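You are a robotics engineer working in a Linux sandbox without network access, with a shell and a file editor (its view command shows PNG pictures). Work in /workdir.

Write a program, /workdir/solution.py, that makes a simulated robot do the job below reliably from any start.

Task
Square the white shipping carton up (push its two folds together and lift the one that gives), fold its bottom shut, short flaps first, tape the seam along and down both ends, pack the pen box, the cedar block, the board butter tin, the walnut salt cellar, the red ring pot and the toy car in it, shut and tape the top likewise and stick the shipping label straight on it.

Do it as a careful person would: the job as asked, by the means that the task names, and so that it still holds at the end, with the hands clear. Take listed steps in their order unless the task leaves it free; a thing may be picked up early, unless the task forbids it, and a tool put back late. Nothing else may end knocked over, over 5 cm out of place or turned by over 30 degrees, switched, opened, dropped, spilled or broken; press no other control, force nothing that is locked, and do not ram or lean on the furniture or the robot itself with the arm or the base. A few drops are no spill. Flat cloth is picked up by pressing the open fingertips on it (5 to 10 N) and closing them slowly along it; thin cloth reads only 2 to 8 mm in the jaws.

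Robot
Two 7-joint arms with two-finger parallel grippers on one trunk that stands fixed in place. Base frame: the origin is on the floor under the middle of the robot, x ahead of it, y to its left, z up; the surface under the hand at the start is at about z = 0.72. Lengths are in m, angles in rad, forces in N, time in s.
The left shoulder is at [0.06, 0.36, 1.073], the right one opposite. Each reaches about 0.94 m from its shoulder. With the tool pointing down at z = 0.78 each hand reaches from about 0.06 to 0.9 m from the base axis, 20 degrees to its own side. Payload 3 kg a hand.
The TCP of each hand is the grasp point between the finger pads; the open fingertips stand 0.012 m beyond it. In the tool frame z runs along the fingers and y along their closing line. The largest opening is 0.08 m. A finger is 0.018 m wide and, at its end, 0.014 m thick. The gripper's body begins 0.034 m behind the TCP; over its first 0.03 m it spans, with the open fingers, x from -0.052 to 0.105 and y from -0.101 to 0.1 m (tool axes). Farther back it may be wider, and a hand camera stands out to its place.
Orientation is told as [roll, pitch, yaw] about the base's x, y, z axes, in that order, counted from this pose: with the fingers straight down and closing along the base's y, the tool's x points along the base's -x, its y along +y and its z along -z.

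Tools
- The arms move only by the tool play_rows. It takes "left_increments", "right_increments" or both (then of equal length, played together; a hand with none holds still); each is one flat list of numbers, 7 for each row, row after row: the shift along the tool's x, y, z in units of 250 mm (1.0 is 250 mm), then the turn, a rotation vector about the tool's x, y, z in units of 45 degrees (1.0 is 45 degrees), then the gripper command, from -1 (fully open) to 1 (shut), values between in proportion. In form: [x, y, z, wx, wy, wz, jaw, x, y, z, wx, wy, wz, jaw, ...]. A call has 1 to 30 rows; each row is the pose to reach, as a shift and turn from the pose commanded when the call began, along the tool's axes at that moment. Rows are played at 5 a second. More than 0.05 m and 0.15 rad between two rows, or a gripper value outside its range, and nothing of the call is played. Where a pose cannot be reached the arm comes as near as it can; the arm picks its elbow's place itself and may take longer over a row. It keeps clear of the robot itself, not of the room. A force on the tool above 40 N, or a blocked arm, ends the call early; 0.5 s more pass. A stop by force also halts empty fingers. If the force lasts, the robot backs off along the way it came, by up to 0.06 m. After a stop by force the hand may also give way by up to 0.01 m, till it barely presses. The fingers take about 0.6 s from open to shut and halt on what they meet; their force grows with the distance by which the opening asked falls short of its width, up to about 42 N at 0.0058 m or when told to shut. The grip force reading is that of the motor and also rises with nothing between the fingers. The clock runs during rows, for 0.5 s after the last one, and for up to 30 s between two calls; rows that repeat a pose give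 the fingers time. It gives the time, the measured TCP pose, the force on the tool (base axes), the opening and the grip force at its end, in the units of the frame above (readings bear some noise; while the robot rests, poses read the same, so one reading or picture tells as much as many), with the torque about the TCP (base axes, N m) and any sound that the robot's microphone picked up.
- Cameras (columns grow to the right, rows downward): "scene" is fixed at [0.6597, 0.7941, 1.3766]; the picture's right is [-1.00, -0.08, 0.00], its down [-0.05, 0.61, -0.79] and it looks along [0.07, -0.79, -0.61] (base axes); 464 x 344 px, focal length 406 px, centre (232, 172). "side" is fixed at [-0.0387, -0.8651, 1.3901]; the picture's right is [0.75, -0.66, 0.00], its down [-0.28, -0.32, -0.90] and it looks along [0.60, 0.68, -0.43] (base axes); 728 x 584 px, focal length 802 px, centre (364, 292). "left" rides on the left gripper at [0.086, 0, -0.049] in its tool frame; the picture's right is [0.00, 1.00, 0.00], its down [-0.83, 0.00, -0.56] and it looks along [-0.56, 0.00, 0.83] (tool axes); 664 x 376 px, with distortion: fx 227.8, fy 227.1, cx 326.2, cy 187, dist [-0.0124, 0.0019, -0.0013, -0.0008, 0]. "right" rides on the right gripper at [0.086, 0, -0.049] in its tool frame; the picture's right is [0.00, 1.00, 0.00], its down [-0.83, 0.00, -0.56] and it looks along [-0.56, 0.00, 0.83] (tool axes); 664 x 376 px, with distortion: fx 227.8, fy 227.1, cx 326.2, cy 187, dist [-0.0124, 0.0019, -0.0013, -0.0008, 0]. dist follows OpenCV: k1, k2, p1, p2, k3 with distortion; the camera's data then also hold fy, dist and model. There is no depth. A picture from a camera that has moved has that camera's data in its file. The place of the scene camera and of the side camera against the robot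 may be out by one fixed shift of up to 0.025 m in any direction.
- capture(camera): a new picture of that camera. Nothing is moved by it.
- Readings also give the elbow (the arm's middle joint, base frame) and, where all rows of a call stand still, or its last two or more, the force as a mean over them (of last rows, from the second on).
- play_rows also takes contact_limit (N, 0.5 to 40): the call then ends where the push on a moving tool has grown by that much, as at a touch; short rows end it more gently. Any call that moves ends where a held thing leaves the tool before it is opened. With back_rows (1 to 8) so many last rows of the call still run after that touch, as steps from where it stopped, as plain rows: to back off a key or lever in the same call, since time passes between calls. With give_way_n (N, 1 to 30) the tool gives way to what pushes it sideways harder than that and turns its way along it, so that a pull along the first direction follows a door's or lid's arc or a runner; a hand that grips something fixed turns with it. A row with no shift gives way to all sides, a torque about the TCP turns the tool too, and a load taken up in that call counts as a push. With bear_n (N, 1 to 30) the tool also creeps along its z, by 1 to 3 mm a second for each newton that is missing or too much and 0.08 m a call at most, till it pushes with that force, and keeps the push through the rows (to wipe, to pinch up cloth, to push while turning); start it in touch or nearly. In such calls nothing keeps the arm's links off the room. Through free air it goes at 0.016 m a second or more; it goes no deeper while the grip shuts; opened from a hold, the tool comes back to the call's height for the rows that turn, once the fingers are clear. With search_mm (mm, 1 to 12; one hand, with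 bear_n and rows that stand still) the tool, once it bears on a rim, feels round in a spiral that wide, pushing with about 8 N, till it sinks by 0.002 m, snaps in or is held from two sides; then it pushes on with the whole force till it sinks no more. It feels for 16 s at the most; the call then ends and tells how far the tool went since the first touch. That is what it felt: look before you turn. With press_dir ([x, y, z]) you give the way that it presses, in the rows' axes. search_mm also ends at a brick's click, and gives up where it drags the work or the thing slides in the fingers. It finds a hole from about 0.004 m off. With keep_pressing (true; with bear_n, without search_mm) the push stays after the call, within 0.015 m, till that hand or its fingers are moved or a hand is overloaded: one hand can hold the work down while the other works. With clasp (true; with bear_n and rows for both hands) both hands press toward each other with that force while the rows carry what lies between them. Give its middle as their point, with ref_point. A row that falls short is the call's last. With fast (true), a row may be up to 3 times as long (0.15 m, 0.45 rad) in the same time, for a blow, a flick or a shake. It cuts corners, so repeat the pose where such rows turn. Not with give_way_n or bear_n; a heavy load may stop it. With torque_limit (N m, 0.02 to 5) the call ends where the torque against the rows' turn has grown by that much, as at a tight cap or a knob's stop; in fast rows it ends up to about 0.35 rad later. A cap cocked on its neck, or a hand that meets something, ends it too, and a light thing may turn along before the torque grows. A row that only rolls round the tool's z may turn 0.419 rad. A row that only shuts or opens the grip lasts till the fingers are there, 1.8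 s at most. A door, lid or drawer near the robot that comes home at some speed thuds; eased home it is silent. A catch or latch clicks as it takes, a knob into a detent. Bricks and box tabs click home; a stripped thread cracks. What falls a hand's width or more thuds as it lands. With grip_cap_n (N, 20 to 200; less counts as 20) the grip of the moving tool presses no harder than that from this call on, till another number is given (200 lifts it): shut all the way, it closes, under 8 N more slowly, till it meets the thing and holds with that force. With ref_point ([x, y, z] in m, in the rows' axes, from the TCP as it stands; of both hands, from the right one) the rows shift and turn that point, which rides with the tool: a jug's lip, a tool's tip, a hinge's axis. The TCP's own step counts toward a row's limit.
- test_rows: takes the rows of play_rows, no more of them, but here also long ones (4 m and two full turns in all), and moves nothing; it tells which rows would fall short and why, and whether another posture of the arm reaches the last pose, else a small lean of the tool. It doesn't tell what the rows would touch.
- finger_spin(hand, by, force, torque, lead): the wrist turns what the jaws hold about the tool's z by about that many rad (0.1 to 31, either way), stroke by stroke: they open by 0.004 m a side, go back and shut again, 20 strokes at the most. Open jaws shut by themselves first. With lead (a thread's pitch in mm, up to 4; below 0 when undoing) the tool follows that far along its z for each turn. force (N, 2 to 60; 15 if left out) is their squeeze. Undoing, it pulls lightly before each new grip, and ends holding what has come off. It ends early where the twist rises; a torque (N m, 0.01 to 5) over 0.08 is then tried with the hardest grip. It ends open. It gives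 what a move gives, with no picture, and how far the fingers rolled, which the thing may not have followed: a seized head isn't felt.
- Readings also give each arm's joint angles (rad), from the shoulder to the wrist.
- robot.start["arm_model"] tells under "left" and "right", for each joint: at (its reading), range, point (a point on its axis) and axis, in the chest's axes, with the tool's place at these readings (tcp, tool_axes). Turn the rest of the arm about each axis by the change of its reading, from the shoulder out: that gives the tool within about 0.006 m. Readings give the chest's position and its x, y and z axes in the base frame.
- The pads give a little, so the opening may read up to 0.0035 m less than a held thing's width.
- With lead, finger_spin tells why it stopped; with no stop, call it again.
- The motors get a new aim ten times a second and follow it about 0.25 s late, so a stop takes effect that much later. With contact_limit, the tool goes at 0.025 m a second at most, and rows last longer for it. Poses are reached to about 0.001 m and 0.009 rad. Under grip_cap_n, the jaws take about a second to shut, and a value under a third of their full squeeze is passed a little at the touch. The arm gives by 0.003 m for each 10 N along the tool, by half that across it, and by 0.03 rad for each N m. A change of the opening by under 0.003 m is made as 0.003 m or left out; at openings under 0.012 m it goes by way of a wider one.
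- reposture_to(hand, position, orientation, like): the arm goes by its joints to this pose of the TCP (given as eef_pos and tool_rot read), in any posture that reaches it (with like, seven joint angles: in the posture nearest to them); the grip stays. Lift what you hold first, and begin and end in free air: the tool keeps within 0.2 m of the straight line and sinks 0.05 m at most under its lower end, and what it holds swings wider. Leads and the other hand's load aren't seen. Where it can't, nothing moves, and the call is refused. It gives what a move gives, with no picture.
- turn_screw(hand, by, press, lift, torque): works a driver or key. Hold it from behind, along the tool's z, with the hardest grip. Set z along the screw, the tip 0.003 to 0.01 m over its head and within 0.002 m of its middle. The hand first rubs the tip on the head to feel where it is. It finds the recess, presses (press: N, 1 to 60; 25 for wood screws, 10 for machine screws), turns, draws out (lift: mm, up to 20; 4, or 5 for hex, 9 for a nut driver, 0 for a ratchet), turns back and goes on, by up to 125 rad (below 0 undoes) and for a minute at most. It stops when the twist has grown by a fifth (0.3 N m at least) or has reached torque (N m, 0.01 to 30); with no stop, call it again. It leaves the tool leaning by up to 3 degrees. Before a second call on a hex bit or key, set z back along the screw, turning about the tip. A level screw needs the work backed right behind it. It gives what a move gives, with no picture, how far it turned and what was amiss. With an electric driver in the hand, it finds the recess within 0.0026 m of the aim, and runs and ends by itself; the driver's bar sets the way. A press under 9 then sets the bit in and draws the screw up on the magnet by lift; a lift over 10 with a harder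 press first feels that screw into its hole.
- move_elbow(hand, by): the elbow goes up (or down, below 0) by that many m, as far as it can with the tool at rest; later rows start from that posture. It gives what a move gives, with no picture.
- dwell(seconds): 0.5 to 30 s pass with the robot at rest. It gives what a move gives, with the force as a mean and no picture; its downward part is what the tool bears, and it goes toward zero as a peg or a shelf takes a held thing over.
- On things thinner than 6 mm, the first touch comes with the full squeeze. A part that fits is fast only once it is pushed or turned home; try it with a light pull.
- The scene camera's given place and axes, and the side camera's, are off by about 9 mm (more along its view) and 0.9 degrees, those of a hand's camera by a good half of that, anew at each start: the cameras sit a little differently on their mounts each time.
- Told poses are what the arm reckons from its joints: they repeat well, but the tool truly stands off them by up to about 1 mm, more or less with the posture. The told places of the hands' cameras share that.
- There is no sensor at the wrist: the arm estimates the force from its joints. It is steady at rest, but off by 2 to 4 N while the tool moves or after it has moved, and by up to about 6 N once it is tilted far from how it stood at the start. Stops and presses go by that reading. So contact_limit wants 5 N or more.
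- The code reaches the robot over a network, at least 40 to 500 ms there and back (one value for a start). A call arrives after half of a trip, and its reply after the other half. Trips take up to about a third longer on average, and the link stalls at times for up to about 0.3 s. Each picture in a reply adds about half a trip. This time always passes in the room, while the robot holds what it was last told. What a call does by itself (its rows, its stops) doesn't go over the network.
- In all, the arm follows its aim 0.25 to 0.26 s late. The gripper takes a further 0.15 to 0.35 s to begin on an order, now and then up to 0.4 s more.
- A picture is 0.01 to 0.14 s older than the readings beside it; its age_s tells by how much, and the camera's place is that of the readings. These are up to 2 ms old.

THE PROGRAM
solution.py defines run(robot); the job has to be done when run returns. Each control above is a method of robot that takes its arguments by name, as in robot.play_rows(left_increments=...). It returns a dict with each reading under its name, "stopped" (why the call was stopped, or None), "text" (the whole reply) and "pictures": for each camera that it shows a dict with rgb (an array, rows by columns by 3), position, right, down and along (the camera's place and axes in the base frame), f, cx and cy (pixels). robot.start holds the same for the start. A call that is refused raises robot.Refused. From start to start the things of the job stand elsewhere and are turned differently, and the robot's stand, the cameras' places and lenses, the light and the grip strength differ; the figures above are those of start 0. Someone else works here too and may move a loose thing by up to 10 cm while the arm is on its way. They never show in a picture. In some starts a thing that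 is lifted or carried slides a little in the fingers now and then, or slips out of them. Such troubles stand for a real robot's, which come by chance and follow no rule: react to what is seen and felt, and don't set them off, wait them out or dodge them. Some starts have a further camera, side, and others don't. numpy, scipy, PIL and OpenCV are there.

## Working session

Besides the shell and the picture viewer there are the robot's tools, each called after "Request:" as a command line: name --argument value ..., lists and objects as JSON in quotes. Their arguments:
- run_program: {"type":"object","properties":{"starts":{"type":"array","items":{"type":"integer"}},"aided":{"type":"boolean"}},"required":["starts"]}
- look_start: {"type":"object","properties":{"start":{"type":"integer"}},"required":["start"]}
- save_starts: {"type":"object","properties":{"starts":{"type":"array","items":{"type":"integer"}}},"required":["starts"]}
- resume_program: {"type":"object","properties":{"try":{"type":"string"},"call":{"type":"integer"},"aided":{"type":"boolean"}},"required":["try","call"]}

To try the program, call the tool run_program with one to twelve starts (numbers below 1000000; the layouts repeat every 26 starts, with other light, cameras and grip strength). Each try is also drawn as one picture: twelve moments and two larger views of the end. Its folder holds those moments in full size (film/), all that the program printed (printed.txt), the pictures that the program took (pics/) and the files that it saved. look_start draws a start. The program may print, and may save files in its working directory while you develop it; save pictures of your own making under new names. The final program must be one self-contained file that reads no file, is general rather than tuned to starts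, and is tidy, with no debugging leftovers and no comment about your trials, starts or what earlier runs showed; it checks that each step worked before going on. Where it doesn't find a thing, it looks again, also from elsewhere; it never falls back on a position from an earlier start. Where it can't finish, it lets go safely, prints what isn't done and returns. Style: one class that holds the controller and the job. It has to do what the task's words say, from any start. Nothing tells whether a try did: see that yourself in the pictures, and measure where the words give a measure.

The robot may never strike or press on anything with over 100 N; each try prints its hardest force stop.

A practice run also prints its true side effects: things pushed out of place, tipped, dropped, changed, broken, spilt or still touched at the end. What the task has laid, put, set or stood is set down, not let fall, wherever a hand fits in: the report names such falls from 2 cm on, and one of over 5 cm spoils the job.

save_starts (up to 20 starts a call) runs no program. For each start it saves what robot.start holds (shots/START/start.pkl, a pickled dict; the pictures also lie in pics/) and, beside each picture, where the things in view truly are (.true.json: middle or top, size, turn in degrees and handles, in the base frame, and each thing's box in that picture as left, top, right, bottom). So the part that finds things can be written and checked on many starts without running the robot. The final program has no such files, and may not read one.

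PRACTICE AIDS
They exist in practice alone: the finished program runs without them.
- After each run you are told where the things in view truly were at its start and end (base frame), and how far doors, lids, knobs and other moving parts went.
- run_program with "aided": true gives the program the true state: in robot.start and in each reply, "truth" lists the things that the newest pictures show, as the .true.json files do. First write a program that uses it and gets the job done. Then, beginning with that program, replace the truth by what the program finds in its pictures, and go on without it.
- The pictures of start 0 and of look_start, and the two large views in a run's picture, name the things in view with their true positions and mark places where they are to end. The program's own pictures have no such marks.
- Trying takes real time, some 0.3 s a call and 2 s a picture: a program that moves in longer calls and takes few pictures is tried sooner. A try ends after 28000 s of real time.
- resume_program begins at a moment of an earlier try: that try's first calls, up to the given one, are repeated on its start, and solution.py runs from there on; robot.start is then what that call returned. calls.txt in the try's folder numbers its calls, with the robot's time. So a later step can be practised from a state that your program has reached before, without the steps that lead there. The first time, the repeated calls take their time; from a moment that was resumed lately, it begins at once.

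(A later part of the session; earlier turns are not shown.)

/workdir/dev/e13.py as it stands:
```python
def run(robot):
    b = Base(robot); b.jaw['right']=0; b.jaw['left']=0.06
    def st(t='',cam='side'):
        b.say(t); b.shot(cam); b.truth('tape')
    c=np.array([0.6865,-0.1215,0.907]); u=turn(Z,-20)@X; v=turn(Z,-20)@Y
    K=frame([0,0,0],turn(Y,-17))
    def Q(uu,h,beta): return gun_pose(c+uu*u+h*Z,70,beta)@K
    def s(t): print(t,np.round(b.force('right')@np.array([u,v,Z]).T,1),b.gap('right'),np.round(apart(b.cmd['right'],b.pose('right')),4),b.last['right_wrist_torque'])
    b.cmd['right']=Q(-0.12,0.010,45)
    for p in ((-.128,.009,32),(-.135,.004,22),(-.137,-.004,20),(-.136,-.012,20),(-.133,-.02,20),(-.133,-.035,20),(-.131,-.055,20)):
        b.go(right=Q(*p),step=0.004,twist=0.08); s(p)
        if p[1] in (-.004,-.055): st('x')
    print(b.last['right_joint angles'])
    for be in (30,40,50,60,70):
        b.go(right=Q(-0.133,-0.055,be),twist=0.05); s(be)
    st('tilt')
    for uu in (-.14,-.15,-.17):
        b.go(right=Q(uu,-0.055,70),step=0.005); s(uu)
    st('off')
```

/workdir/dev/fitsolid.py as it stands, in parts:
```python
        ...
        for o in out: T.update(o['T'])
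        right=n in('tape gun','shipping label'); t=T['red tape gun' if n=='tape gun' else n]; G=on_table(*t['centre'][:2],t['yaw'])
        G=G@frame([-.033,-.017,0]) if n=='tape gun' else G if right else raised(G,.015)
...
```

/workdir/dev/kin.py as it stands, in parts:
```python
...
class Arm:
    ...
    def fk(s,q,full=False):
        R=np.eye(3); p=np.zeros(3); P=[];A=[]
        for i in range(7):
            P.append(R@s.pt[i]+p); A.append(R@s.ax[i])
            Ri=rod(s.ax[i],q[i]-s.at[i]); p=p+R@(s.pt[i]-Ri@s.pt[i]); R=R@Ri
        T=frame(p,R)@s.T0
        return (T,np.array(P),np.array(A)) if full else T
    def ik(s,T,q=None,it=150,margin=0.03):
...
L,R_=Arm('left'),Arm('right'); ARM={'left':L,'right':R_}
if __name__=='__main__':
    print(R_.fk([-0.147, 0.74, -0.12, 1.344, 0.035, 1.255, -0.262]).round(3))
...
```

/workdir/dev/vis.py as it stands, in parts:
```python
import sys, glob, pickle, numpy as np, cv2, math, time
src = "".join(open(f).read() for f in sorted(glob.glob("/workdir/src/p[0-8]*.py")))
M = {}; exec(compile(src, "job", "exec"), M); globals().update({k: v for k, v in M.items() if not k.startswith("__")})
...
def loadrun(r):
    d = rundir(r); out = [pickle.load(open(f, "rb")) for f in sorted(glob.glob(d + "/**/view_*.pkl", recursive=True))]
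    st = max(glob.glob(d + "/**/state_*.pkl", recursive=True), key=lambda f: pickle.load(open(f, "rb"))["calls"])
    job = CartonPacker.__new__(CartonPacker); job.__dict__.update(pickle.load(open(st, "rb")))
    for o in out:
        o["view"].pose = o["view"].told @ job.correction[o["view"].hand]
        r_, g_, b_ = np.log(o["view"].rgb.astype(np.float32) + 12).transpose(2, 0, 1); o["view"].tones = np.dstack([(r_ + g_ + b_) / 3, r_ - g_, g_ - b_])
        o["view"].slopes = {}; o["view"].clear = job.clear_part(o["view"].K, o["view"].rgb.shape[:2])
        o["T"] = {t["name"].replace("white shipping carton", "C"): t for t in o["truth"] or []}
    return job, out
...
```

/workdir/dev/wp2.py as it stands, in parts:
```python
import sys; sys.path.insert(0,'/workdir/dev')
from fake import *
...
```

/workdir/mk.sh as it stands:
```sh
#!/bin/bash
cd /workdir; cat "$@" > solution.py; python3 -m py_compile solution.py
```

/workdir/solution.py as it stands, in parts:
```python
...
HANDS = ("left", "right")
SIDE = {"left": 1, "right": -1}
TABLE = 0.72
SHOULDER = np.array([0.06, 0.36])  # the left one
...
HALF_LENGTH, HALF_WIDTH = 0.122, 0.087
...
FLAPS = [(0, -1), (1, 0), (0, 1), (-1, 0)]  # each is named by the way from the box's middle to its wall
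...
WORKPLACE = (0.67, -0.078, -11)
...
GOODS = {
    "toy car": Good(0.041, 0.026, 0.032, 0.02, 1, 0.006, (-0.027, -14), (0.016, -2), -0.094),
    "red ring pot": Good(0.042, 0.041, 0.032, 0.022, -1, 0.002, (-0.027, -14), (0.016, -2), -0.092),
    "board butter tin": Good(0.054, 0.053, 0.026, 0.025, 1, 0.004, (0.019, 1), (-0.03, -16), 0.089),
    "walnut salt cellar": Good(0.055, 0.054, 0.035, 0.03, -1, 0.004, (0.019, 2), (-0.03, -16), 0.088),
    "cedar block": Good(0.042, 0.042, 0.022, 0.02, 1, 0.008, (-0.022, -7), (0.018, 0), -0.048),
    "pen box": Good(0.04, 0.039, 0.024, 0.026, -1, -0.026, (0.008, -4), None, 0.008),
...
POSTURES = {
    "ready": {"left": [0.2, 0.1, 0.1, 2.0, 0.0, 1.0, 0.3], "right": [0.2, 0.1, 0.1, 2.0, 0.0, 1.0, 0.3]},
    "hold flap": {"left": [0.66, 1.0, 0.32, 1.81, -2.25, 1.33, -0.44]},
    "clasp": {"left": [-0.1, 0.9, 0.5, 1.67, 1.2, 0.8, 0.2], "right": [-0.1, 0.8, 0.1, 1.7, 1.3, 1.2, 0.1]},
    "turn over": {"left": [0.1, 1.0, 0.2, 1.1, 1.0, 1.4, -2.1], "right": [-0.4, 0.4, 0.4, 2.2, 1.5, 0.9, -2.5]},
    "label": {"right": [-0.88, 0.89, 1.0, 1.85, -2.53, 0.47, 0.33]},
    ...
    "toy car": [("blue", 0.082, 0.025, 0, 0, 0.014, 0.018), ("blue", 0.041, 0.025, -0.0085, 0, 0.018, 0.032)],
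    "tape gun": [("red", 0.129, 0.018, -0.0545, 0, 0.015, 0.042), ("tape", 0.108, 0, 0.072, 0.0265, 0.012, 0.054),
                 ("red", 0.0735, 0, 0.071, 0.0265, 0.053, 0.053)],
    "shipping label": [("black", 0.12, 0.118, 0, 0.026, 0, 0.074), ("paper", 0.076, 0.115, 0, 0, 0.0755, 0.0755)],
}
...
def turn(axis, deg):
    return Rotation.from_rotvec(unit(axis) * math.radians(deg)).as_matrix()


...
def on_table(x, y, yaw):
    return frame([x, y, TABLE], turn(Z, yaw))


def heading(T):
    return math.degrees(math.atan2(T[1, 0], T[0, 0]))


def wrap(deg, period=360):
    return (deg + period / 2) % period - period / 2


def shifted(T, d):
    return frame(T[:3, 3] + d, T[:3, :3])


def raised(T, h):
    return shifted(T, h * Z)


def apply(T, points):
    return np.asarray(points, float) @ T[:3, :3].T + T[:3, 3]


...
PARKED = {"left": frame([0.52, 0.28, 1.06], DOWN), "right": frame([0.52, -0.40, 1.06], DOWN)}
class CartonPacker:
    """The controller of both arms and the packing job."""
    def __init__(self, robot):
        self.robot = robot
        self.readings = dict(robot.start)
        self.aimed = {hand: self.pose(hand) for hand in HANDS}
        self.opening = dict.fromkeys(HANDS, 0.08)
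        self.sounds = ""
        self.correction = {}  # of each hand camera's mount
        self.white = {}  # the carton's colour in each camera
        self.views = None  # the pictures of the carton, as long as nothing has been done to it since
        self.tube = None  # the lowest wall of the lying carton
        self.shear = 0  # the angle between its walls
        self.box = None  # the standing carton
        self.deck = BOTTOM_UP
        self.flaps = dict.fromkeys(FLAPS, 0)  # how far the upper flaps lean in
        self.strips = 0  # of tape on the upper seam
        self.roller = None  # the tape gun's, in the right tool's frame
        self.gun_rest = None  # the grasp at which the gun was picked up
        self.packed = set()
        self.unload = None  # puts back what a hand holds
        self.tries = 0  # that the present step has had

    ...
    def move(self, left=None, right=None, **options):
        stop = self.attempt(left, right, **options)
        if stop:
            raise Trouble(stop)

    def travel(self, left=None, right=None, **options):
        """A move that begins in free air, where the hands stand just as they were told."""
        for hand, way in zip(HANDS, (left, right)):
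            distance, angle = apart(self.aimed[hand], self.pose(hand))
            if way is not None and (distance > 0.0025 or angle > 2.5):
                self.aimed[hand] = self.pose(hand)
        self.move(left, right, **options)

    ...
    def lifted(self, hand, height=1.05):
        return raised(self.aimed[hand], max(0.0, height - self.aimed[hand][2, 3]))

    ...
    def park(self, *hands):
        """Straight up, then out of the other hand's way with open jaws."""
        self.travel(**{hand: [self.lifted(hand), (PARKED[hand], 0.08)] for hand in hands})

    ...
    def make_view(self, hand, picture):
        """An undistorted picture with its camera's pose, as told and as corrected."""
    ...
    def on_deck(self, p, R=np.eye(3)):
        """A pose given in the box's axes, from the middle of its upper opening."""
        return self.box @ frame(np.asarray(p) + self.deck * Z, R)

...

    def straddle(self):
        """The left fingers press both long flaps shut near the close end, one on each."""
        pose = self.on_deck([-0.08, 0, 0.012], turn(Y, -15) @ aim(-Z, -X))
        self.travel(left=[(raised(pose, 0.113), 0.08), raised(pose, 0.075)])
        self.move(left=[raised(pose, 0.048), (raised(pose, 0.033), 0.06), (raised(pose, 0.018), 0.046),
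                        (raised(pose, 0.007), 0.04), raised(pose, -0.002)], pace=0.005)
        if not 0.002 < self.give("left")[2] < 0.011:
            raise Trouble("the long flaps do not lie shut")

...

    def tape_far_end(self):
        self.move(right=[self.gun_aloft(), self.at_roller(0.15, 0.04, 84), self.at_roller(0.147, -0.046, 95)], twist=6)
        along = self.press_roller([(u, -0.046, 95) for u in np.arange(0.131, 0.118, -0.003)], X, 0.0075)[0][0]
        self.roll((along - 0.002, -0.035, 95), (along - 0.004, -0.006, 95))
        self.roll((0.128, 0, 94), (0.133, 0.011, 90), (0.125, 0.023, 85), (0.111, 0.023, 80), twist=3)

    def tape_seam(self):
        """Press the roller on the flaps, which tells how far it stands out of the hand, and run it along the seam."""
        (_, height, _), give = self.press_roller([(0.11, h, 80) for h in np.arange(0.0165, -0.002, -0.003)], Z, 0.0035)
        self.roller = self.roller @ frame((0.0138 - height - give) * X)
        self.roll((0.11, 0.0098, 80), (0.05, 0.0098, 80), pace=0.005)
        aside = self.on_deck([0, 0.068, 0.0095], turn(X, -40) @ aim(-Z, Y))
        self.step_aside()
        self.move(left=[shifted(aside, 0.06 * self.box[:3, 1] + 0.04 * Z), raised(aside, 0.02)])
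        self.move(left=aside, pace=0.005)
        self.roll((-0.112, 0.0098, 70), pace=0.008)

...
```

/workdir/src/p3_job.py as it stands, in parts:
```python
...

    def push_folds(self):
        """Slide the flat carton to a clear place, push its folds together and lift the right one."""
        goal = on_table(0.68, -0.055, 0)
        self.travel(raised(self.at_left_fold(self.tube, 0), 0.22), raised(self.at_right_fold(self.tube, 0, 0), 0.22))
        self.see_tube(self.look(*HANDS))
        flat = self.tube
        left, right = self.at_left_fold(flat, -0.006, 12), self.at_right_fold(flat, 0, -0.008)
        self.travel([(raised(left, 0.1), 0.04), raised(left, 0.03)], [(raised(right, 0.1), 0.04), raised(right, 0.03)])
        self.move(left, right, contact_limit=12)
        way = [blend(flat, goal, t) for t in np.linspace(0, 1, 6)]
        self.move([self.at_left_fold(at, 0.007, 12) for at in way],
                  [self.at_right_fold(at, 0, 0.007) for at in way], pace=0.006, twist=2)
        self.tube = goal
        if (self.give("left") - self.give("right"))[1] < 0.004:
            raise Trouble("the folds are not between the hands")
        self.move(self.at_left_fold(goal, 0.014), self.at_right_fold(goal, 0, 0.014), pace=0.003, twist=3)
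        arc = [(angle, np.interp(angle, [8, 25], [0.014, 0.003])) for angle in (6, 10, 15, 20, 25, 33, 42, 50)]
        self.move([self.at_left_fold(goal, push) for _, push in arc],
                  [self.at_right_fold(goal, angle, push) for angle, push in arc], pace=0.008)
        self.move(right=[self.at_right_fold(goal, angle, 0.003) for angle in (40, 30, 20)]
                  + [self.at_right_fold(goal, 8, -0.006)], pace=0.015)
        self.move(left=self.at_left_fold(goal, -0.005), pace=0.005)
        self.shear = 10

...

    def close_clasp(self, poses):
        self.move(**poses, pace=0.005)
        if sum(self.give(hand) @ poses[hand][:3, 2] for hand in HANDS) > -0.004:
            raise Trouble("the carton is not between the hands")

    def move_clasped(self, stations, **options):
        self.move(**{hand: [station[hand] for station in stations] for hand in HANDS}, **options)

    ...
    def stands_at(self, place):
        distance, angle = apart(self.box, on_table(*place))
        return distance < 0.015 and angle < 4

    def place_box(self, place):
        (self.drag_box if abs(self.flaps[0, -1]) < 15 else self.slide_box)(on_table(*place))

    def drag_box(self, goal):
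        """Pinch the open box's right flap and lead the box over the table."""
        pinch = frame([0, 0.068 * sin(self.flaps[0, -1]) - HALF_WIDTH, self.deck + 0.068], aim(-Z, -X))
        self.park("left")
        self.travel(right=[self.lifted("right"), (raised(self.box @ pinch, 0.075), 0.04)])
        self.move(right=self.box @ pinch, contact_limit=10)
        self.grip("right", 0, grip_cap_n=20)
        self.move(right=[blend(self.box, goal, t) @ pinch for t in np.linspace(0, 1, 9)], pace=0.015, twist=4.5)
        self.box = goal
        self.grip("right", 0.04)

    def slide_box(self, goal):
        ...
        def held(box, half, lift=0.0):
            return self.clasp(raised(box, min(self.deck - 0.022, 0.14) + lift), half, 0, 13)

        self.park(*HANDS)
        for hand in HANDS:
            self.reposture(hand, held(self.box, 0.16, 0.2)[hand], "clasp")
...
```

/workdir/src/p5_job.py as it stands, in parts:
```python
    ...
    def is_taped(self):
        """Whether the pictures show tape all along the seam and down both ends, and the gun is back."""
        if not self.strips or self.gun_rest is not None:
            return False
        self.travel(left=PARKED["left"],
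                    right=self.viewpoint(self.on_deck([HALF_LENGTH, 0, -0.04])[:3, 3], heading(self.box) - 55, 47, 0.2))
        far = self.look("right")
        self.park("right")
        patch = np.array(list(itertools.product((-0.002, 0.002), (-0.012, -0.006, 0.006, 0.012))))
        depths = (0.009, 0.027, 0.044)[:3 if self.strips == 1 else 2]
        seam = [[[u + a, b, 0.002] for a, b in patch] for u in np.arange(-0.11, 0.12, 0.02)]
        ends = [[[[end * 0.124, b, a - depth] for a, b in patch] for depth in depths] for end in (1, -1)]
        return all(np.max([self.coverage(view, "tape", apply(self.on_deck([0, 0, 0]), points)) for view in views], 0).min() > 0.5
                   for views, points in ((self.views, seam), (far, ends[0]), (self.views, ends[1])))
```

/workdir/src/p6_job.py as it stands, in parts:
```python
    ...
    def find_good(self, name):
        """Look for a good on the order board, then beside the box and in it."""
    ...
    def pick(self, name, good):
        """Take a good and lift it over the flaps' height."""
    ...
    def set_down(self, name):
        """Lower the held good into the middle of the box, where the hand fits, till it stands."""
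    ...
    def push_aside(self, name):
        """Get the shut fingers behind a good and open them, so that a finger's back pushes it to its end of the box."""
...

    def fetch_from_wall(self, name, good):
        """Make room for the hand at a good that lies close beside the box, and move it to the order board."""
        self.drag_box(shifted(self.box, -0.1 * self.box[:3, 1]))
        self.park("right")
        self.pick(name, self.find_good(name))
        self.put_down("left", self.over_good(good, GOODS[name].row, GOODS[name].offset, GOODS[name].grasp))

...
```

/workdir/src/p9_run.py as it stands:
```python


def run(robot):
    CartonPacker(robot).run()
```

```bash
cd /workdir && python3 - <<'EOF'
p='src/p6_job.py'; s=open(p).read()
s=s[:s.index('    def fetch_from_wall')]+'''    def fetch(self, name, good, cramped):
        """Take a good from where it lies; if that is close beside the box, the box makes way meanwhile."""
        if cramped:
            self.park("left")
            self.drag_box(shifted(self.box, -0.11 * self.box[:3, 1]))
            self.park("right")
            good = self.find_good(name)
        if np.linalg.norm(good[:2, 3] - SHOULDER) > 0.815:
            self.draw_nearer(name, good)
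            good = self.find_good(name)
        self.pick(name, good)
        if cramped:
            self.move(left=shifted(self.aimed["left"], 0.2 * Y), pace=0.03)
            self.drag_box(on_table(*WORKPLACE))
            self.park("right")

    def pack(self, name):
        if not self.stands_at(WORKPLACE):
            return self.place_box(WORKPLACE)
        at = partial(self.in_box, GOODS[name].row)
        self.travel(right=PARKED["right"])
        good = self.find_good(name)
        along, across = np.abs(apply(np.linalg.inv(self.box), good[:3, 3])[:2])
        if along < HALF_LENGTH and across < HALF_WIDTH:  # it has slipped into the box
            self.packed.add(name)
            self.travel(left=[self.lifted("left"), (at(0.225), 0)])
            self.move(left=at(0.075), contact_limit=12)
        else:
            self.fetch(name, good, cramped=along < HALF_LENGTH + 0.1 and across < HALF_WIDTH + 0.115)
            self.set_down(name)
        if GOODS[name].behind:
            self.push_aside(name)
        self.move(left=[raised(self.aimed["left"], 0.03), at(0.08), at(0.25)], pace=0.025)

'''
open(p,'w').write(s)
p='src/p3_job.py'; s=open(p).read()
s=s.replace('''    def place_box(self, place):
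''','''    def place_box(self, place):
        self.park(*HANDS)
''').replace('''        self.park("left")
        self.travel(right=[self.lifted("right"), (raised(self.box @ pinch''','''        self.travel(right=[self.lifted("right"), (raised(self.box @ pinch''').replace('''+ lift), half, 0, 13)

        self.park(*HANDS)
''','''+ lift), half, 0, 13)

''')
open(p,'w').write(s)
EOF
cat > src/aid.py <<'EOF'


import pickle, base64, time, builtins, traceback
LOG = open("log.txt", "w")


def print(*a, show=True):
    builtins.print(*a, file=LOG, flush=True)
    if show: builtins.print(*[str(x)[:200] for x in a])


def log(*a):
    print(*a, show=False)


class Dev(CartonPacker):
    calls = 0
    step = ""

    def call(self, control, **a):
        self.calls += 1
        r = super().call(control, **a)
        self._heard = " ".join(l[7:] for l in r["text"].splitlines() if l.startswith("heard"))
        if any(w in self._heard for w in ("thud", "crack", "bang")): print("HEARD", self.calls, self.step, self._heard)
        return r

    def where(self):
        return [f"{f.name}:{f.lineno}" for f in traceback.extract_stack() if f.name in CartonPacker.__dict__ and f.name not in ("attempt", "move", "travel", "play", "where", "run", "achieve", "grip", "roll", "move_clasped")]

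    def play(self, rows, **o):
        self._heard = ""
        stop = super().play(rows, **o)
        s = f"[{self.calls} {self.readings['time_s']:.0f}s] {(self.where() or ['?'])[-1]}"
        B = self.box if self.box is not None else on_table(0, 0, 0)
        for h in rows:
            P, e = self.pose(h), self.give(h) @ B[:3, :3] * 1000
            s += f" | {h[0]} {np.round(P[:3,3],3).tolist()} e{e.round(1).tolist()} F{np.round(self.force(h) @ B[:3, :3]).astype(int).tolist()} g{self.gap(h):.4f}"
            if h == "right" and self.gun_rest is not None and self.unload:
                r = (np.linalg.inv(self.on_deck([0, 0, 0])) @ self.aimed[h] @ self.roller)[:3, 3]
                s += f" G{self.readings['right_grip_force']:.0f} roller{r[::2].round(4).tolist()} give{(self.give(h, self.roller[:3, 3]) @ B[:3, :3] * 1000).round(1).tolist()}"
        log(s.replace(", ", ","), self._heard)
        if stop:
            log("   STOP", self.calls, stop[:150], {h: self.readings[h + "_joint angles"] for h in rows} if "short" in stop else "")
        if HOOK: exec(HOOK, {**globals(), "self": self, "where": self.where(), "rows": rows})
        return stop

    def things(self):
        return {t["name"].replace("white shipping carton", "C"): t for t in self.readings.get("truth", [])}

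    def true_box(self, T):
        t = T["C"]; yaw = heading(self.box) + wrap(t["yaw"] - heading(self.box), 180)
        c = np.array(t["centre"]); v = turn(Z, yaw) @ Y
        if "C back wall" in T: m = (c + T["C back wall"]["centre"]) / 2
        else: m = c + v * 0.087 * np.sign(v @ (self.box[:3, 3] - c))
        box = on_table(m[0], m[1], yaw); flaps = {k: 0.0 for k in FLAPS}
        for n, f in T.items():
            if "flap" in n and f["pivot"][2] > TABLE + self.deck - 0.02:
                p = apply(np.linalg.inv(box), f["pivot"])
                flaps[(int(np.sign(p[0])), 0) if abs(p[0]) > abs(p[1]) else (0, int(np.sign(p[1])))] = f["now"]
        return box, flaps

    def capture(self, hand):
        reply = self.call("capture", camera=hand)
        r = self.make_view(hand, reply["pictures"][hand])
        pickle.dump(dict(view=SimpleNamespace(**{**r.__dict__, "tones": None, "clear": None}), truth=reply.get("truth"), step=self.step, call=self.calls, where=self.where(),
                         state={k: getattr(self, k, None) for k in ("box", "deck", "flaps", "tube", "shear", "strips")},
                         tool={h: self.pose(h) for h in HANDS}), open(f"view_{self.calls:03d}_{hand}.pkl", "wb"))
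        self._seen = {**getattr(self, "_seen", {}), **self.things()}
        return r

    def look(self, *hands):
        self._seen = {}
        return super().look(*hands)

    def spot(self, view, name, *a):
        score, T = super().spot(view, name, *a)
        t = self._seen.get("red tape gun" if name == "tape gun" else name)
        log("   spot", name, round(float(score), 2), T[:3, 3].round(4), round(heading(T), 1), t and (t["centre"], t["yaw"], t.get("tilt")))
        return score, T

    def refine(self, views, outline, p, slack, reaches=(4, 3, 2, 2)):
        q, share = super().refine(views, outline, p, slack, reaches)
        if len(reaches) == 4 and self.tube is not None: log("   fit", q[:2].round(4), q[2:].round(1).tolist(), round(float(share), 2))
        return q, share

    def coverage(self, view, colour, points):
        c = super().coverage(view, colour, points)
        if colour == "tape": log("   tape", view.hand, c.round(1).tolist() if False else " ".join(f"{x:.1f}" for x in c))
        return c

    def see_box(self, views):
        super().see_box(views)
        if "C" in self._seen:
            box, flaps = self.true_box(self._seen)
            goods = [f"{n.split()[-1]} {apply(np.linalg.inv(box), t['centre']).round(3).tolist()} y{t.get('yaw')} t{t.get('tilt')}" for n, t in self._seen.items() if n in self.packed]
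            log("   true", box[:2, 3].round(4), round(heading(box)), [flaps[f] for f in FLAPS], "; ".join(goods).replace(", ", ","))

    def save(self, name):
        state = {k: v for k, v in self.__dict__.items() if k not in ("robot", "readings", "views", "unload") and not k.startswith("_")}
        pickle.dump({**state, "calls": self.calls}, open(f"state_{name}.pkl", "wb"))

    def steps(self):
        steps = super().steps()
        self._names = [s[0] for s in steps]
        return steps[FIRST or 0:None if LAST is None else LAST + 1]

    def achieve(self, what, action, done):
        k = self._names.index(what); self.step = what
        self.save(k)
        log(f"== {k} {what} call={self.calls} t={self.readings['time_s']:.0f} real={time.time()-T0:.0f}")
        ok = super().achieve(what, action, done)
        if self.tries > 1: print(f"-- {k} {what}: {self.tries} tries, call {self.calls}")
        self.save(k + 1)
        return ok


def run(robot):
    global T0
    T0 = time.time()
    job = Dev(robot)
    if STATE:
        job.__dict__.update(pickle.loads(base64.b64decode(STATE)))
    exec(CODE, {**globals(), 'job': job, 'self': job})
    if not ONLY: job.run()
    print(f"== end call={job.calls} t={job.readings['time_s']:.0f} real={time.time()-T0:.0f}")
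EOF
cat > build.py <<'EOF'
#!/usr/bin/env python3
"""build.py [--final] [-r RUN[:START] FIRST] [-l LAST] [-c CODE | -x FILE] [-k HOOKFILE]   (steps by number)"""
import sys, glob, base64, pickle
a = sys.argv[1:]
src = "".join(open(f).read() for f in sorted(glob.glob("/workdir/src/p[0-8]*.py")))
if "--final" in a:
    src += open("/workdir/src/p9_run.py").read()
else:
    state = first = last = None
    if "-r" in a:
        run, first = a[a.index("-r") + 1:a.index("-r") + 3]; first = int(first)
        d = glob.glob(f"/workdir/runs/{int(run.split(':')[0]):03d}_start" + (run.split(':')[1] if ':' in run else '*'))[0]
        raw = open(f"{d}/state_{first}.pkl", "rb").read(); state = base64.b64encode(raw).decode()
        print("resume", d.split("/")[-1], "call", pickle.loads(raw)["calls"])
    if "-l" in a: last = int(a[a.index("-l") + 1])
    hook = open(a[a.index("-k") + 1]).read() if "-k" in a else ""
    src += open("/workdir/src/aid.py").read() + f"\nSTATE, FIRST, LAST, HOOK = {state!r}, {first!r}, {last!r}, {hook!r}\n"
    code = a[a.index('-c') + 1] if '-c' in a else open(a[a.index('-x') + 1]).read() if '-x' in a else ''
    src += f"CODE, ONLY = {code!r}, {'-x' in a}\n"
compile(src, "solution.py", "exec")
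open("/workdir/solution.py", "w").write(src)
EOF
cat > dev/fake.py <<'EOF'
"""kinematic dry run of the whole job"""
import sys, glob, numpy as np, math
sys.path.insert(0, '/workdir/dev')
import kin
src = "".join(open(f).read() for f in sorted(glob.glob("/workdir/src/p[0-8]*.py")))
M = {}; exec(compile(src, "job", "exec"), M); globals().update({k: v for k, v in M.items() if not k.startswith("__")})
class Fake(CartonPacker):
    def __init__(s):
        s.q = {h: kin.ARM[h].at.copy() for h in HANDS}; s.aimed = {h: kin.ARM[h].fk(s.q[h]) for h in HANDS}
        super().__init__(SimpleNamespace(start={})); s.verbose = True; s.bad = 0
    def pose(s, h): return s.aimed[h]
    def force(s, h): return np.zeros(3)
    def gap(s, h): return max(s.opening[h], getattr(s, "waist", .022) if h == "left" else .022)
    def give(s, h, p=None):
        w = " ".join(s.where())
        if "push_folds" in w: return SIDE[h] * .005 * Y
        if "straddle" in w: return .005 * Z
        if "close_clasp" in w: return -.005 * s.aimed[h][:3, 2]
        if "tape_far" in w: return .005 * X
        if "tape_seam" in w: return .0036 * Z if (np.linalg.inv(s.on_deck([0,0,0])) @ s.aimed[h] @ s.roller)[2,3] < .011 else 0 * Z
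        return -.002 * X
    def where(s):
        import traceback
        return [f"{f.name}:{f.lineno}" for f in traceback.extract_stack() if f.filename == "job" and f.name not in ("attempt", "move", "travel", "run", "achieve", "roll")]
    def play(s, rows, **o):
        s.sounds += "rip"
        for h, path in rows.items():
            A = kin.ARM[h]; worst = 0; mm = 9
            for T, g in path:
                s.q[h], (d, a) = A.ik(T, s.q[h], it=30); w = d + .1 * a
                m = min((s.q[h] - A.lo).min(), (A.hi - s.q[h]).min())
                if w > worst: worst, wq, wp = w, s.q[h].round(2), T[:3, 3].round(3)
                if m < mm: mm, mq = m, s.q[h].round(2)
                s.aimed[h], s.opening[h] = T, g
            if worst > .002:
                s.bad += 1; print("SHORT", h, round(worst, 3), wp, wq, s.where())
            elif s.verbose and (mm < .1 or mq[3] < .6): print("tight", h, mq, s.where())
    def reposture(s, h, T, p):
        s.q[h], (d, a) = kin.ARM[h].ik(T, POSTURES[p][h]); s.aimed[h] = T
        if d + .1 * a > .002: print("REPOSTURE SHORT", h, d, a, s.where())
    def capture(s, h): return None
    places = {'pen box': (.929, .218, -93), 'cedar block': (.759, .184, -97), 'board butter tin': (.85, .271, -94), 'walnut salt cellar': (.844, .177, -94), 'red ring pot': (.765, .278, -94), 'toy car': (.687, .233, -90),
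              'tape gun': (.737, -.467, 0), 'shipping label': (.924, -.32, -90)}
    def spot(s, v, name, *a):
        if name in GOODS: s.waist = GOODS[name].waist
        return 1, raised(on_table(*s.places[name]), .015 * (name in GOODS))
    def draw_nearer(s, n, g): super().draw_nearer(n, g); s.places = {**s.places, n: (.79, *s.places[n][1:])}
    def fit_mounts(s, v): s.tube = on_table(.74, -.035, 0); s.shear = 2
    def see_box(s, *a): pass
    see_tube = see_box
    def coverage(s, *a): return np.ones(3)
    def is_labelled(s): return s.tries > 1
    def achieve(s, what, *a): print("==", what); return super().achieve(what, *a)
if __name__ == "__main__":
    Fake().run()
EOF
cd dev && time python3 fake.py 2>&1 | cut -c1-200
```

```text
== push the carton's folds together
== square the carton up
== stand it on end
== fold the bottom's first short flap
== fold the bottom's other short flap
== set the box right for taping
tight right [ 0.57  0.16 -0.08  1.92  0.01  1.06  2.05] ['place_box:792', 'drag_box:797']
tight right [ 0.67  0.2  -0.18  1.97  0.04  0.97  2.04] ['place_box:792', 'drag_box:798']
== fold the bottom's first long flap
== fold the bottom's other long flap
== tape the bottom
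SHORT right 0.448 [ 0.753 -0.199  1.052] [ 0.21  1.7   0.13  0.13  0.12  2.54 -1.3 ] ['is_taped:1040', 'park:288']
== turn the box over
SHORT right 0.368 [ 0.52 -0.4   1.06] [-0.48  1.7  -0.18  0.13  1.06  2.92  0.6 ] ['turn_over:827', 'park:288']
== pack the toy car
== pack the red ring pot
== pack the board butter tin
== pack the walnut salt cellar
== pack the cedar block
== pack the pen box
== fold the top's first short flap
== fold the top's other short flap
== set the box right for taping
== fold the top's first long flap
== fold the top's other long flap
== tape the top
SHORT right 0.448 [ 0.753 -0.199  1.052] [ 0.22  1.7   0.14  0.13  0.1   2.54 -1.31] ['is_taped:1040', 'park:288']
== stick the label on
SHORT right 0.367 [ 0.52 -0.4   1.06] [-0.47  1.7  -0.18  0.13  1.05  2.92  0.6 ] ['label:1226', 'place_box:791', 'park:288']
The job is done.
real	0m8.151s
user	0m8.172s
sys	0m0.072s
```

```bash
cd /workdir && python3 - <<'EOF'
p='src/p5_job.py'; s=open(p).read()
s=s.replace('''        far = self.look("right")
        self.park("right")
''','''        far = self.look("right")
        self.travel(right=PARKED["right"])
''')
open(p,'w').write(s)
EOF
cd dev && python3 fake.py 2>&1 | grep -v "^==" | cut -c1-200; cd .. && python3 build.py
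```

```text
tight right [ 0.57  0.16 -0.08  1.92  0.01  1.06  2.05] ['place_box:792', 'drag_box:797']
tight right [ 0.67  0.2  -0.18  1.97  0.04  0.97  2.04] ['place_box:792', 'drag_box:798']
The job is done.
```

Request:
run_program --starts '[0,4,7]' --aided true

```text
start 0: the program crashed; ended at 21 s after 21 calls; force stops 0; side effects: none; picture: runs/063_start0/film.png
truly, at the start (base frame, m): white shipping carton middle [0.688, -0.039, 0.722], turned -82.0 degrees; pen box middle [0.887, 0.225, 0.747], turned -89.0 degrees; white shipping carton inside top [0.644, -0.045, 0.808], turned -82.0 degrees; cedar block middle [0.72, 0.181, 0.746], turned -93.0 degrees; board butter tin middle [0.805, 0.273, 0.748], turned -90.0 degrees; walnut salt cellar middle [0.805, 0.179, 0.753], turned -90.0 degrees; red ring pot middle [0.72, 0.275, 0.752], turned -90.0 degrees; toy car middle [0.645, 0.225, 0.752], turned -86.0 degrees; shipping label middle [0.928, -0.304, 0.795], turned -91.0 degrees; order board middle [0.765, 0.225, 0.727], turned -90.0 degrees; white shipping carton back bottom flap middle [0.619, -0.22, 0.732], turned to 0.0 degrees (shut 90.0, open 0.0); white shipping carton right bottom flap middle [0.628, -0.255, 0.725], turned to -0.0 degrees (shut 90.0, open 0.0); white shipping carton back wall middle [0.712, -0.207, 0.732], turned to 178.0 degrees (shut 90.0, open 0.0); white shipping carton right wall middle [0.717, -0.242, 0.725], turned to 2.0 degrees (shut 90.0, open 0.0); white shipping carton left bottom flap middle [0.594, -0.017, 0.729], turned to 0.0 degrees (shut 90.0, open 0.0); white shipping carton front bottom flap middle [0.595, -0.052, 0.722], turned to 0.0 degrees (shut 90.0, open 0.0)
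truly, at the end (base frame, m): white shipping carton middle [0.688, -0.039, 0.722], turned -82.0 degrees; pen box middle [0.887, 0.225, 0.747], turned -89.0 degrees; white shipping carton inside top [0.644, -0.045, 0.808], turned -82.0 degrees; cedar block middle [0.72, 0.181, 0.746], turned -93.0 degrees; board butter tin middle [0.805, 0.273, 0.748], turned -90.0 degrees; walnut salt cellar middle [0.805, 0.179, 0.753], turned -90.0 degrees; red ring pot middle [0.72, 0.275, 0.752], turned -90.0 degrees; toy car middle [0.645, 0.225, 0.752], turned -86.0 degrees; shipping label middle [0.928, -0.304, 0.795], turned -91.0 degrees; white shipping carton left wall middle [0.683, -0.004, 0.729], turned to 2.0 degrees (shut 90.0, open 0.0); red tape gun middle [0.742, -0.469, 0.749], turned 3.0 degrees; white shipping carton right wall middle [0.717, -0.242, 0.725], turned to 2.0 degrees (shut 90.0, open 0.0); white shipping carton back wall middle [0.712, -0.207, 0.732], turned to 178.0 degrees (shut 90.0, open 0.0); white shipping carton left bottom flap middle [0.594, -0.017, 0.729], turned to 0.0 degrees (shut 90.0, open 0.0); white shipping carton left top flap middle [0.772, 0.008, 0.729], turned to 0.0 degrees (shut 90.0, open 0.0); white shipping carton right top flap middle [0.806, -0.229, 0.725], turned to -0.0 degrees (shut 90.0, open 0.0)
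truly, parts that move: white shipping carton back bottom flap turns from 90 (shut) to 0 (open) degrees: 0 at the start, 0 to 0 on the way, 0 at the end; white shipping carton right bottom flap turns from 90 (shut) to 0 (open) degrees: -0 at the start, -0 to -0 on the way, -0 at the end; white shipping carton back wall turns from 90 (shut) to 0 (open) degrees: 178 at the start, 178 to 178 on the way, 178 at the end; white shipping carton right wall turns from 90 (shut) to 0 (open) degrees: 2 at the start, 2 to 2 on the way, 2 at the end; white shipping carton left bottom flap turns from 90 (shut) to 0 (open) degrees: 0 at the start, 0 to 0 on the way, 0 at the end; white shipping carton front bottom flap turns from 90 (shut) to 0 (open) degrees: 0 at the start, 0 to 0 on the way, 0 at the end; white shipping carton left wall turns from 90 (shut) to 0 (open) degrees: 2 at the start, 2 to 2 on the way, 2 at the end; white shipping carton left top flap turns from 90 (shut) to 0 (open) degrees: 0 at the start, 0 to 0 on the way, 0 at the end
Traceback (most recent call last):
  File "solution.py", line 1419, in run
    if not ONLY: job.run()
                 ~~~~~~~^^
  File "solution.py", line 1289, in run
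    while steps and self.achieve(*steps[0]):
                    ~~~~~~~~~~~~^^^^^^^^^^^
  File "solution.py", line 1406, in achieve
    ok = super().achieve(what, action, done)
  File "solution.py", line 1281, in achieve
    action()
    ~~~~~~^^
  File "solution.py", line 708, in push_folds
    self.see_tube(self.look(*HANDS))
    ~~~~~~~~~~~~~^^^^^^^^^^^^^^^^^^^
  File "solution.py", line 532, in see_tube
    p = self.fit_carton(views, self.lying_outline, p, {3: np.arange(0, 110, 2)}, np.array([0.01, 0.01, 3, 5]))
  File "solution.py", line 524, in fit_carton
    q = self.scan(views, outline, q, index, values)
  File "solution.py", line 432, in scan
    return np.r_[p[:index], max(values, key=score), p[index + 1:]]
                            ~~~^^^^^^^^^^^^^^^^^^^
  File "solution.py", line 429, in score
    total += np.sum(np.tanh(self.contrast(view, 1.2, *self.normals(view, *edges)) / 0.12) - 0.35)
                            ~~~~~~~~~~~~~^^^^^^^^^^^^^^^^^^^^^^^^^^^^^^^^^^^^^^^^
  File "solution.py", line 395, in contrast
    gx, gy = (self.sample(slope, pixels) for slope in self.slopes(view, blur))
    ^^^^^^
  File "solution.py", line 395, in <genexpr>
    gx, gy = (self.sample(slope, pixels) for slope in self.slopes(view, blur))
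              ~~~~~~~~~~~^^^^^^^^^^^^^^^
  File "solution.py", line 373, in sample
    values = cv2.remap(image, flat[..., 0], flat[..., 1], cv2.INTER_LINEAR)
cv2.error: OpenCV(4.12.0) /io/opencv/modules/imgproc/src/imgwarp.cpp:1703: error: (-215:Assertion failed) !_map1.empty() in function 'remap'

start 4: the program crashed; ended at 23 s after 21 calls; force stops 0; side effects: none; picture: runs/063_start4/film.png
truly, at the start (base frame, m): white shipping carton middle [0.721, -0.053, 0.722], turned -92.0 degrees; pen box middle [0.887, 0.225, 0.747], turned -89.0 degrees; white shipping carton inside top [0.677, -0.051, 0.808], turned -92.0 degrees; cedar block middle [0.72, 0.181, 0.746], turned -93.0 degrees; board butter tin middle [0.805, 0.273, 0.748], turned -90.0 degrees; walnut salt cellar middle [0.805, 0.179, 0.753], turned -90.0 degrees; red ring pot middle [0.72, 0.275, 0.752], turned -90.0 degrees; toy car middle [0.645, 0.225, 0.752], turned -86.0 degrees; shipping label middle [0.951, -0.301, 0.795], turned -86.0 degrees; white shipping carton back bottom flap middle [0.621, -0.218, 0.732], turned to 0.0 degrees (shut 90.0, open 0.0); white shipping carton right bottom flap middle [0.623, -0.254, 0.725], turned to -0.0 degrees (shut 90.0, open 0.0); white shipping carton front bottom flap middle [0.628, -0.049, 0.722], turned to 0.0 degrees (shut 90.0, open 0.0); white shipping carton left bottom flap middle [0.633, -0.014, 0.729], turned to 0.0 degrees (shut 90.0, open 0.0); white shipping carton back wall middle [0.714, -0.222, 0.732], turned to 178.0 degrees (shut 90.0, open 0.0); white shipping carton right wall middle [0.713, -0.258, 0.725], turned to 2.0 degrees (shut 90.0, open 0.0); white shipping carton left wall middle [0.723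, -0.018, 0.729], turned to 2.0 degrees (shut 90.0, open 0.0)
truly, at the end (base frame, m): white shipping carton middle [0.721, -0.053, 0.722], turned -92.0 degrees; pen box middle [0.887, 0.225, 0.747], turned -89.0 degrees; white shipping carton inside top [0.677, -0.051, 0.808], turned -92.0 degrees; cedar block middle [0.72, 0.181, 0.746], turned -93.0 degrees; board butter tin middle [0.805, 0.273, 0.748], turned -90.0 degrees; walnut salt cellar middle [0.805, 0.179, 0.753], turned -90.0 degrees; red ring pot middle [0.72, 0.275, 0.752], turned -90.0 degrees; toy car middle [0.645, 0.225, 0.752], turned -86.0 degrees; shipping label middle [0.951, -0.301, 0.795], turned -86.0 degrees; white shipping carton left wall middle [0.723, -0.018, 0.729], turned to 2.0 degrees (shut 90.0, open 0.0); white shipping carton right wall middle [0.713, -0.258, 0.725], turned to 2.0 degrees (shut 90.0, open 0.0); white shipping carton back wall middle [0.714, -0.222, 0.732], turned to 178.0 degrees (shut 90.0, open 0.0); white shipping carton left bottom flap middle [0.633, -0.014, 0.729], turned to 0.0 degrees (shut 90.0, open 0.0); white shipping carton left top flap middle [0.813, -0.021, 0.729], turned to 0.0 degrees (shut 90.0, open 0.0); white shipping carton right bottom flap middle [0.623, -0.254, 0.725], turned to -0.0 degrees (shut 90.0, open 0.0); white shipping carton right top flap middle [0.803, -0.261, 0.725], turned to -0.0 degrees (shut 90.0, open 0.0)
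truly, parts that move: white shipping carton back bottom flap turns from 90 (shut) to 0 (open) degrees: 0 at the start, 0 to 0 on the way, 0 at the end; white shipping carton right bottom flap turns from 90 (shut) to 0 (open) degrees: -0 at the start, -0 to -0 on the way, -0 at the end; white shipping carton front bottom flap turns from 90 (shut) to 0 (open) degrees: 0 at the start, 0 to 0 on the way, 0 at the end; white shipping carton left bottom flap turns from 90 (shut) to 0 (open) degrees: 0 at the start, 0 to 0 on the way, 0 at the end; white shipping carton back wall turns from 90 (shut) to 0 (open) degrees: 178 at the start, 178 to 178 on the way, 178 at the end; white shipping carton right wall turns from 90 (shut) to 0 (open) degrees: 2 at the start, 2 to 2 on the way, 2 at the end; white shipping carton left wall turns from 90 (shut) to 0 (open) degrees: 2 at the start, 2 to 2 on the way, 2 at the end; white shipping carton right top flap turns from 90 (shut) to 0 (open) degrees: -0 at the start, -0 to -0 on the way, -0 at the end
Traceback (most recent call last):
  File "solution.py", line 1419, in run
    if not ONLY: job.run()
                 ~~~~~~~^^
  File "solution.py", line 1289, in run
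    while steps and self.achieve(*steps[0]):
                    ~~~~~~~~~~~~^^^^^^^^^^^
  File "solution.py", line 1406, in achieve
    ok = super().achieve(what, action, done)
  File "solution.py", line 1281, in achieve
    action()
    ~~~~~~^^
  File "solution.py", line 708, in push_folds
    self.see_tube(self.look(*HANDS))
    ~~~~~~~~~~~~~^^^^^^^^^^^^^^^^^^^
  File "solution.py", line 532, in see_tube
    p = self.fit_carton(views, self.lying_outline, p, {3: np.arange(0, 110, 2)}, np.array([0.01, 0.01, 3, 5]))
  File "solution.py", line 524, in fit_carton
    q = self.scan(views, outline, q, index, values)
  File "solution.py", line 432, in scan
    return np.r_[p[:index], max(values, key=score), p[index + 1:]]
                            ~~~^^^^^^^^^^^^^^^^^^^
  File "solution.py", line 429, in score
    total += np.sum(np.tanh(self.contrast(view, 1.2, *self.normals(view, *edges)) / 0.12) - 0.35)
                            ~~~~~~~~~~~~~^^^^^^^^^^^^^^^^^^^^^^^^^^^^^^^^^^^^^^^^
  File "solution.py", line 395, in contrast
    gx, gy = (self.sample(slope, pixels) for slope in self.slopes(view, blur))
    ^^^^^^
  File "solution.py", line 395, in <genexpr>
    gx, gy = (self.sample(slope, pixels) for slope in self.slopes(view, blur))
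              ~~~~~~~~~~~^^^^^^^^^^^^^^^
  File "solution.py", line 373, in sample
    values = cv2.remap(image, flat[..., 0], flat[..., 1], cv2.INTER_LINEAR)
cv2.error: OpenCV(4.12.0) /io/opencv/modules/imgproc/src/imgwarp.cpp:1703: error: (-215:Assertion failed) !_map1.empty() in function 'remap'

start 7: the program crashed; ended at 22 s after 21 calls; force stops 0; side effects: none; picture: runs/063_start7/film.png
truly, at the start (base frame, m): white shipping carton middle [0.69, -0.063, 0.722], turned -90.0 degrees; pen box middle [0.887, 0.225, 0.747], turned -89.0 degrees; white shipping carton inside top [0.645, -0.062, 0.808], turned -90.0 degrees; cedar block middle [0.72, 0.181, 0.746], turned -93.0 degrees; board butter tin middle [0.805, 0.273, 0.748], turned -90.0 degrees; walnut salt cellar middle [0.805, 0.179, 0.753], turned -90.0 degrees; red ring pot middle [0.72, 0.275, 0.752], turned -90.0 degrees; toy car middle [0.645, 0.225, 0.752], turned -86.0 degrees; shipping label middle [0.949, -0.26, 0.795], turned -87.0 degrees; white shipping carton back bottom flap middle [0.595, -0.232, 0.732], turned to 0.0 degrees (shut 90.0, open 0.0); white shipping carton front bottom flap middle [0.596, -0.062, 0.722], turned to 0.0 degrees (shut 90.0, open 0.0); white shipping carton right bottom flap middle [0.599, -0.267, 0.725], turned to -0.0 degrees (shut 90.0, open 0.0); white shipping carton left bottom flap middle [0.6, -0.027, 0.729], turned to 0.0 degrees (shut 90.0, open 0.0); white shipping carton back wall middle [0.689, -0.232, 0.732], turned to 178.0 degrees (shut 90.0, open 0.0); white shipping carton right wall middle [0.689, -0.268, 0.725], turned to 2.0 degrees (shut 90.0, open 0.0); white shipping carton left wall middle [0.69, -0.027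, 0.729], turned to 2.0 degrees (shut 90.0, open 0.0)
truly, at the end (base frame, m): white shipping carton middle [0.69, -0.063, 0.722], turned -90.0 degrees; pen box middle [0.887, 0.225, 0.747], turned -89.0 degrees; white shipping carton inside top [0.645, -0.062, 0.808], turned -90.0 degrees; cedar block middle [0.72, 0.181, 0.746], turned -93.0 degrees; board butter tin middle [0.805, 0.273, 0.748], turned -90.0 degrees; walnut salt cellar middle [0.805, 0.179, 0.753], turned -90.0 degrees; red ring pot middle [0.72, 0.275, 0.752], turned -90.0 degrees; toy car middle [0.645, 0.225, 0.752], turned -86.0 degrees; shipping label middle [0.949, -0.26, 0.795], turned -87.0 degrees; red tape gun middle [0.737, -0.456, 0.749], turned -2.0 degrees; white shipping carton left wall middle [0.69, -0.027, 0.729], turned to 2.0 degrees (shut 90.0, open 0.0); white shipping carton right wall middle [0.689, -0.268, 0.725], turned to 2.0 degrees (shut 90.0, open 0.0); white shipping carton back wall middle [0.689, -0.232, 0.732], turned to 178.0 degrees (shut 90.0, open 0.0); white shipping carton left top flap middle [0.78, -0.028, 0.729], turned to 0.0 degrees (shut 90.0, open 0.0); white shipping carton left bottom flap middle [0.6, -0.027, 0.729], turned to 0.0 degrees (shut 90.0, open 0.0); white shipping carton right top flap middle [0.779, -0.268, 0.725], turned to -0.0 degrees (shut 90.0, open 0.0)
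truly, parts that move: white shipping carton back bottom flap turns from 90 (shut) to 0 (open) degrees: 0 at the start, 0 to 0 on the way, 0 at the end; white shipping carton front bottom flap turns from 90 (shut) to 0 (open) degrees: 0 at the start, 0 to 0 on the way, 0 at the end; white shipping carton right bottom flap turns from 90 (shut) to 0 (open) degrees: -0 at the start, -0 to -0 on the way, -0 at the end; white shipping carton left bottom flap turns from 90 (shut) to 0 (open) degrees: 0 at the start, 0 to 0 on the way, 0 at the end; white shipping carton back wall turns from 90 (shut) to 0 (open) degrees: 178 at the start, 178 to 178 on the way, 178 at the end; white shipping carton right wall turns from 90 (shut) to 0 (open) degrees: 2 at the start, 2 to 2 on the way, 2 at the end; white shipping carton left wall turns from 90 (shut) to 0 (open) degrees: 2 at the start, 2 to 2 on the way, 2 at the end; white shipping carton back top flap turns from 90 (shut) to 0 (open) degrees: 0 at the start, 0 to 0 on the way, 0 at the end
Traceback (most recent call last):
  File "solution.py", line 1419, in run
    if not ONLY: job.run()
                 ~~~~~~~^^
  File "solution.py", line 1289, in run
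    while steps and self.achieve(*steps[0]):
                    ~~~~~~~~~~~~^^^^^^^^^^^
  File "solution.py", line 1406, in achieve
    ok = super().achieve(what, action, done)
  File "solution.py", line 1281, in achieve
    action()
    ~~~~~~^^
  File "solution.py", line 708, in push_folds
    self.see_tube(self.look(*HANDS))
    ~~~~~~~~~~~~~^^^^^^^^^^^^^^^^^^^
  File "solution.py", line 532, in see_tube
    p = self.fit_carton(views, self.lying_outline, p, {3: np.arange(0, 110, 2)}, np.array([0.01, 0.01, 3, 5]))
  File "solution.py", line 524, in fit_carton
    q = self.scan(views, outline, q, index, values)
  File "solution.py", line 432, in scan
    return np.r_[p[:index], max(values, key=score), p[index + 1:]]
                            ~~~^^^^^^^^^^^^^^^^^^^
  File "solution.py", line 429, in score
    total += np.sum(np.tanh(self.contrast(view, 1.2, *self.normals(view, *edges)) / 0.12) - 0.35)
                            ~~~~~~~~~~~~~^^^^^^^^^^^^^^^^^^^^^^^^^^^^^^^^^^^^^^^^
  File "solution.py", line 395, in contrast
    gx, gy = (self.sample(slope, pixels) for slope in self.slopes(view, blur))
    ^^^^^^
  File "solution.py", line 395, in <genexpr>
    gx, gy = (self.sample(slope, pixels) for slope in self.slopes(view, blur))
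              ~~~~~~~~~~~^^^^^^^^^^^^^^^
  File "solution.py", line 373, in sample
    values = cv2.remap(image, flat[..., 0], flat[..., 1], cv2.INTER_LINEAR)
cv2.error: OpenCV(4.12.0) /io/opencv/modules/imgproc/src/imgwarp.cpp:1703: error: (-215:Assertion failed) !_map1.empty() in function 'remap'
```

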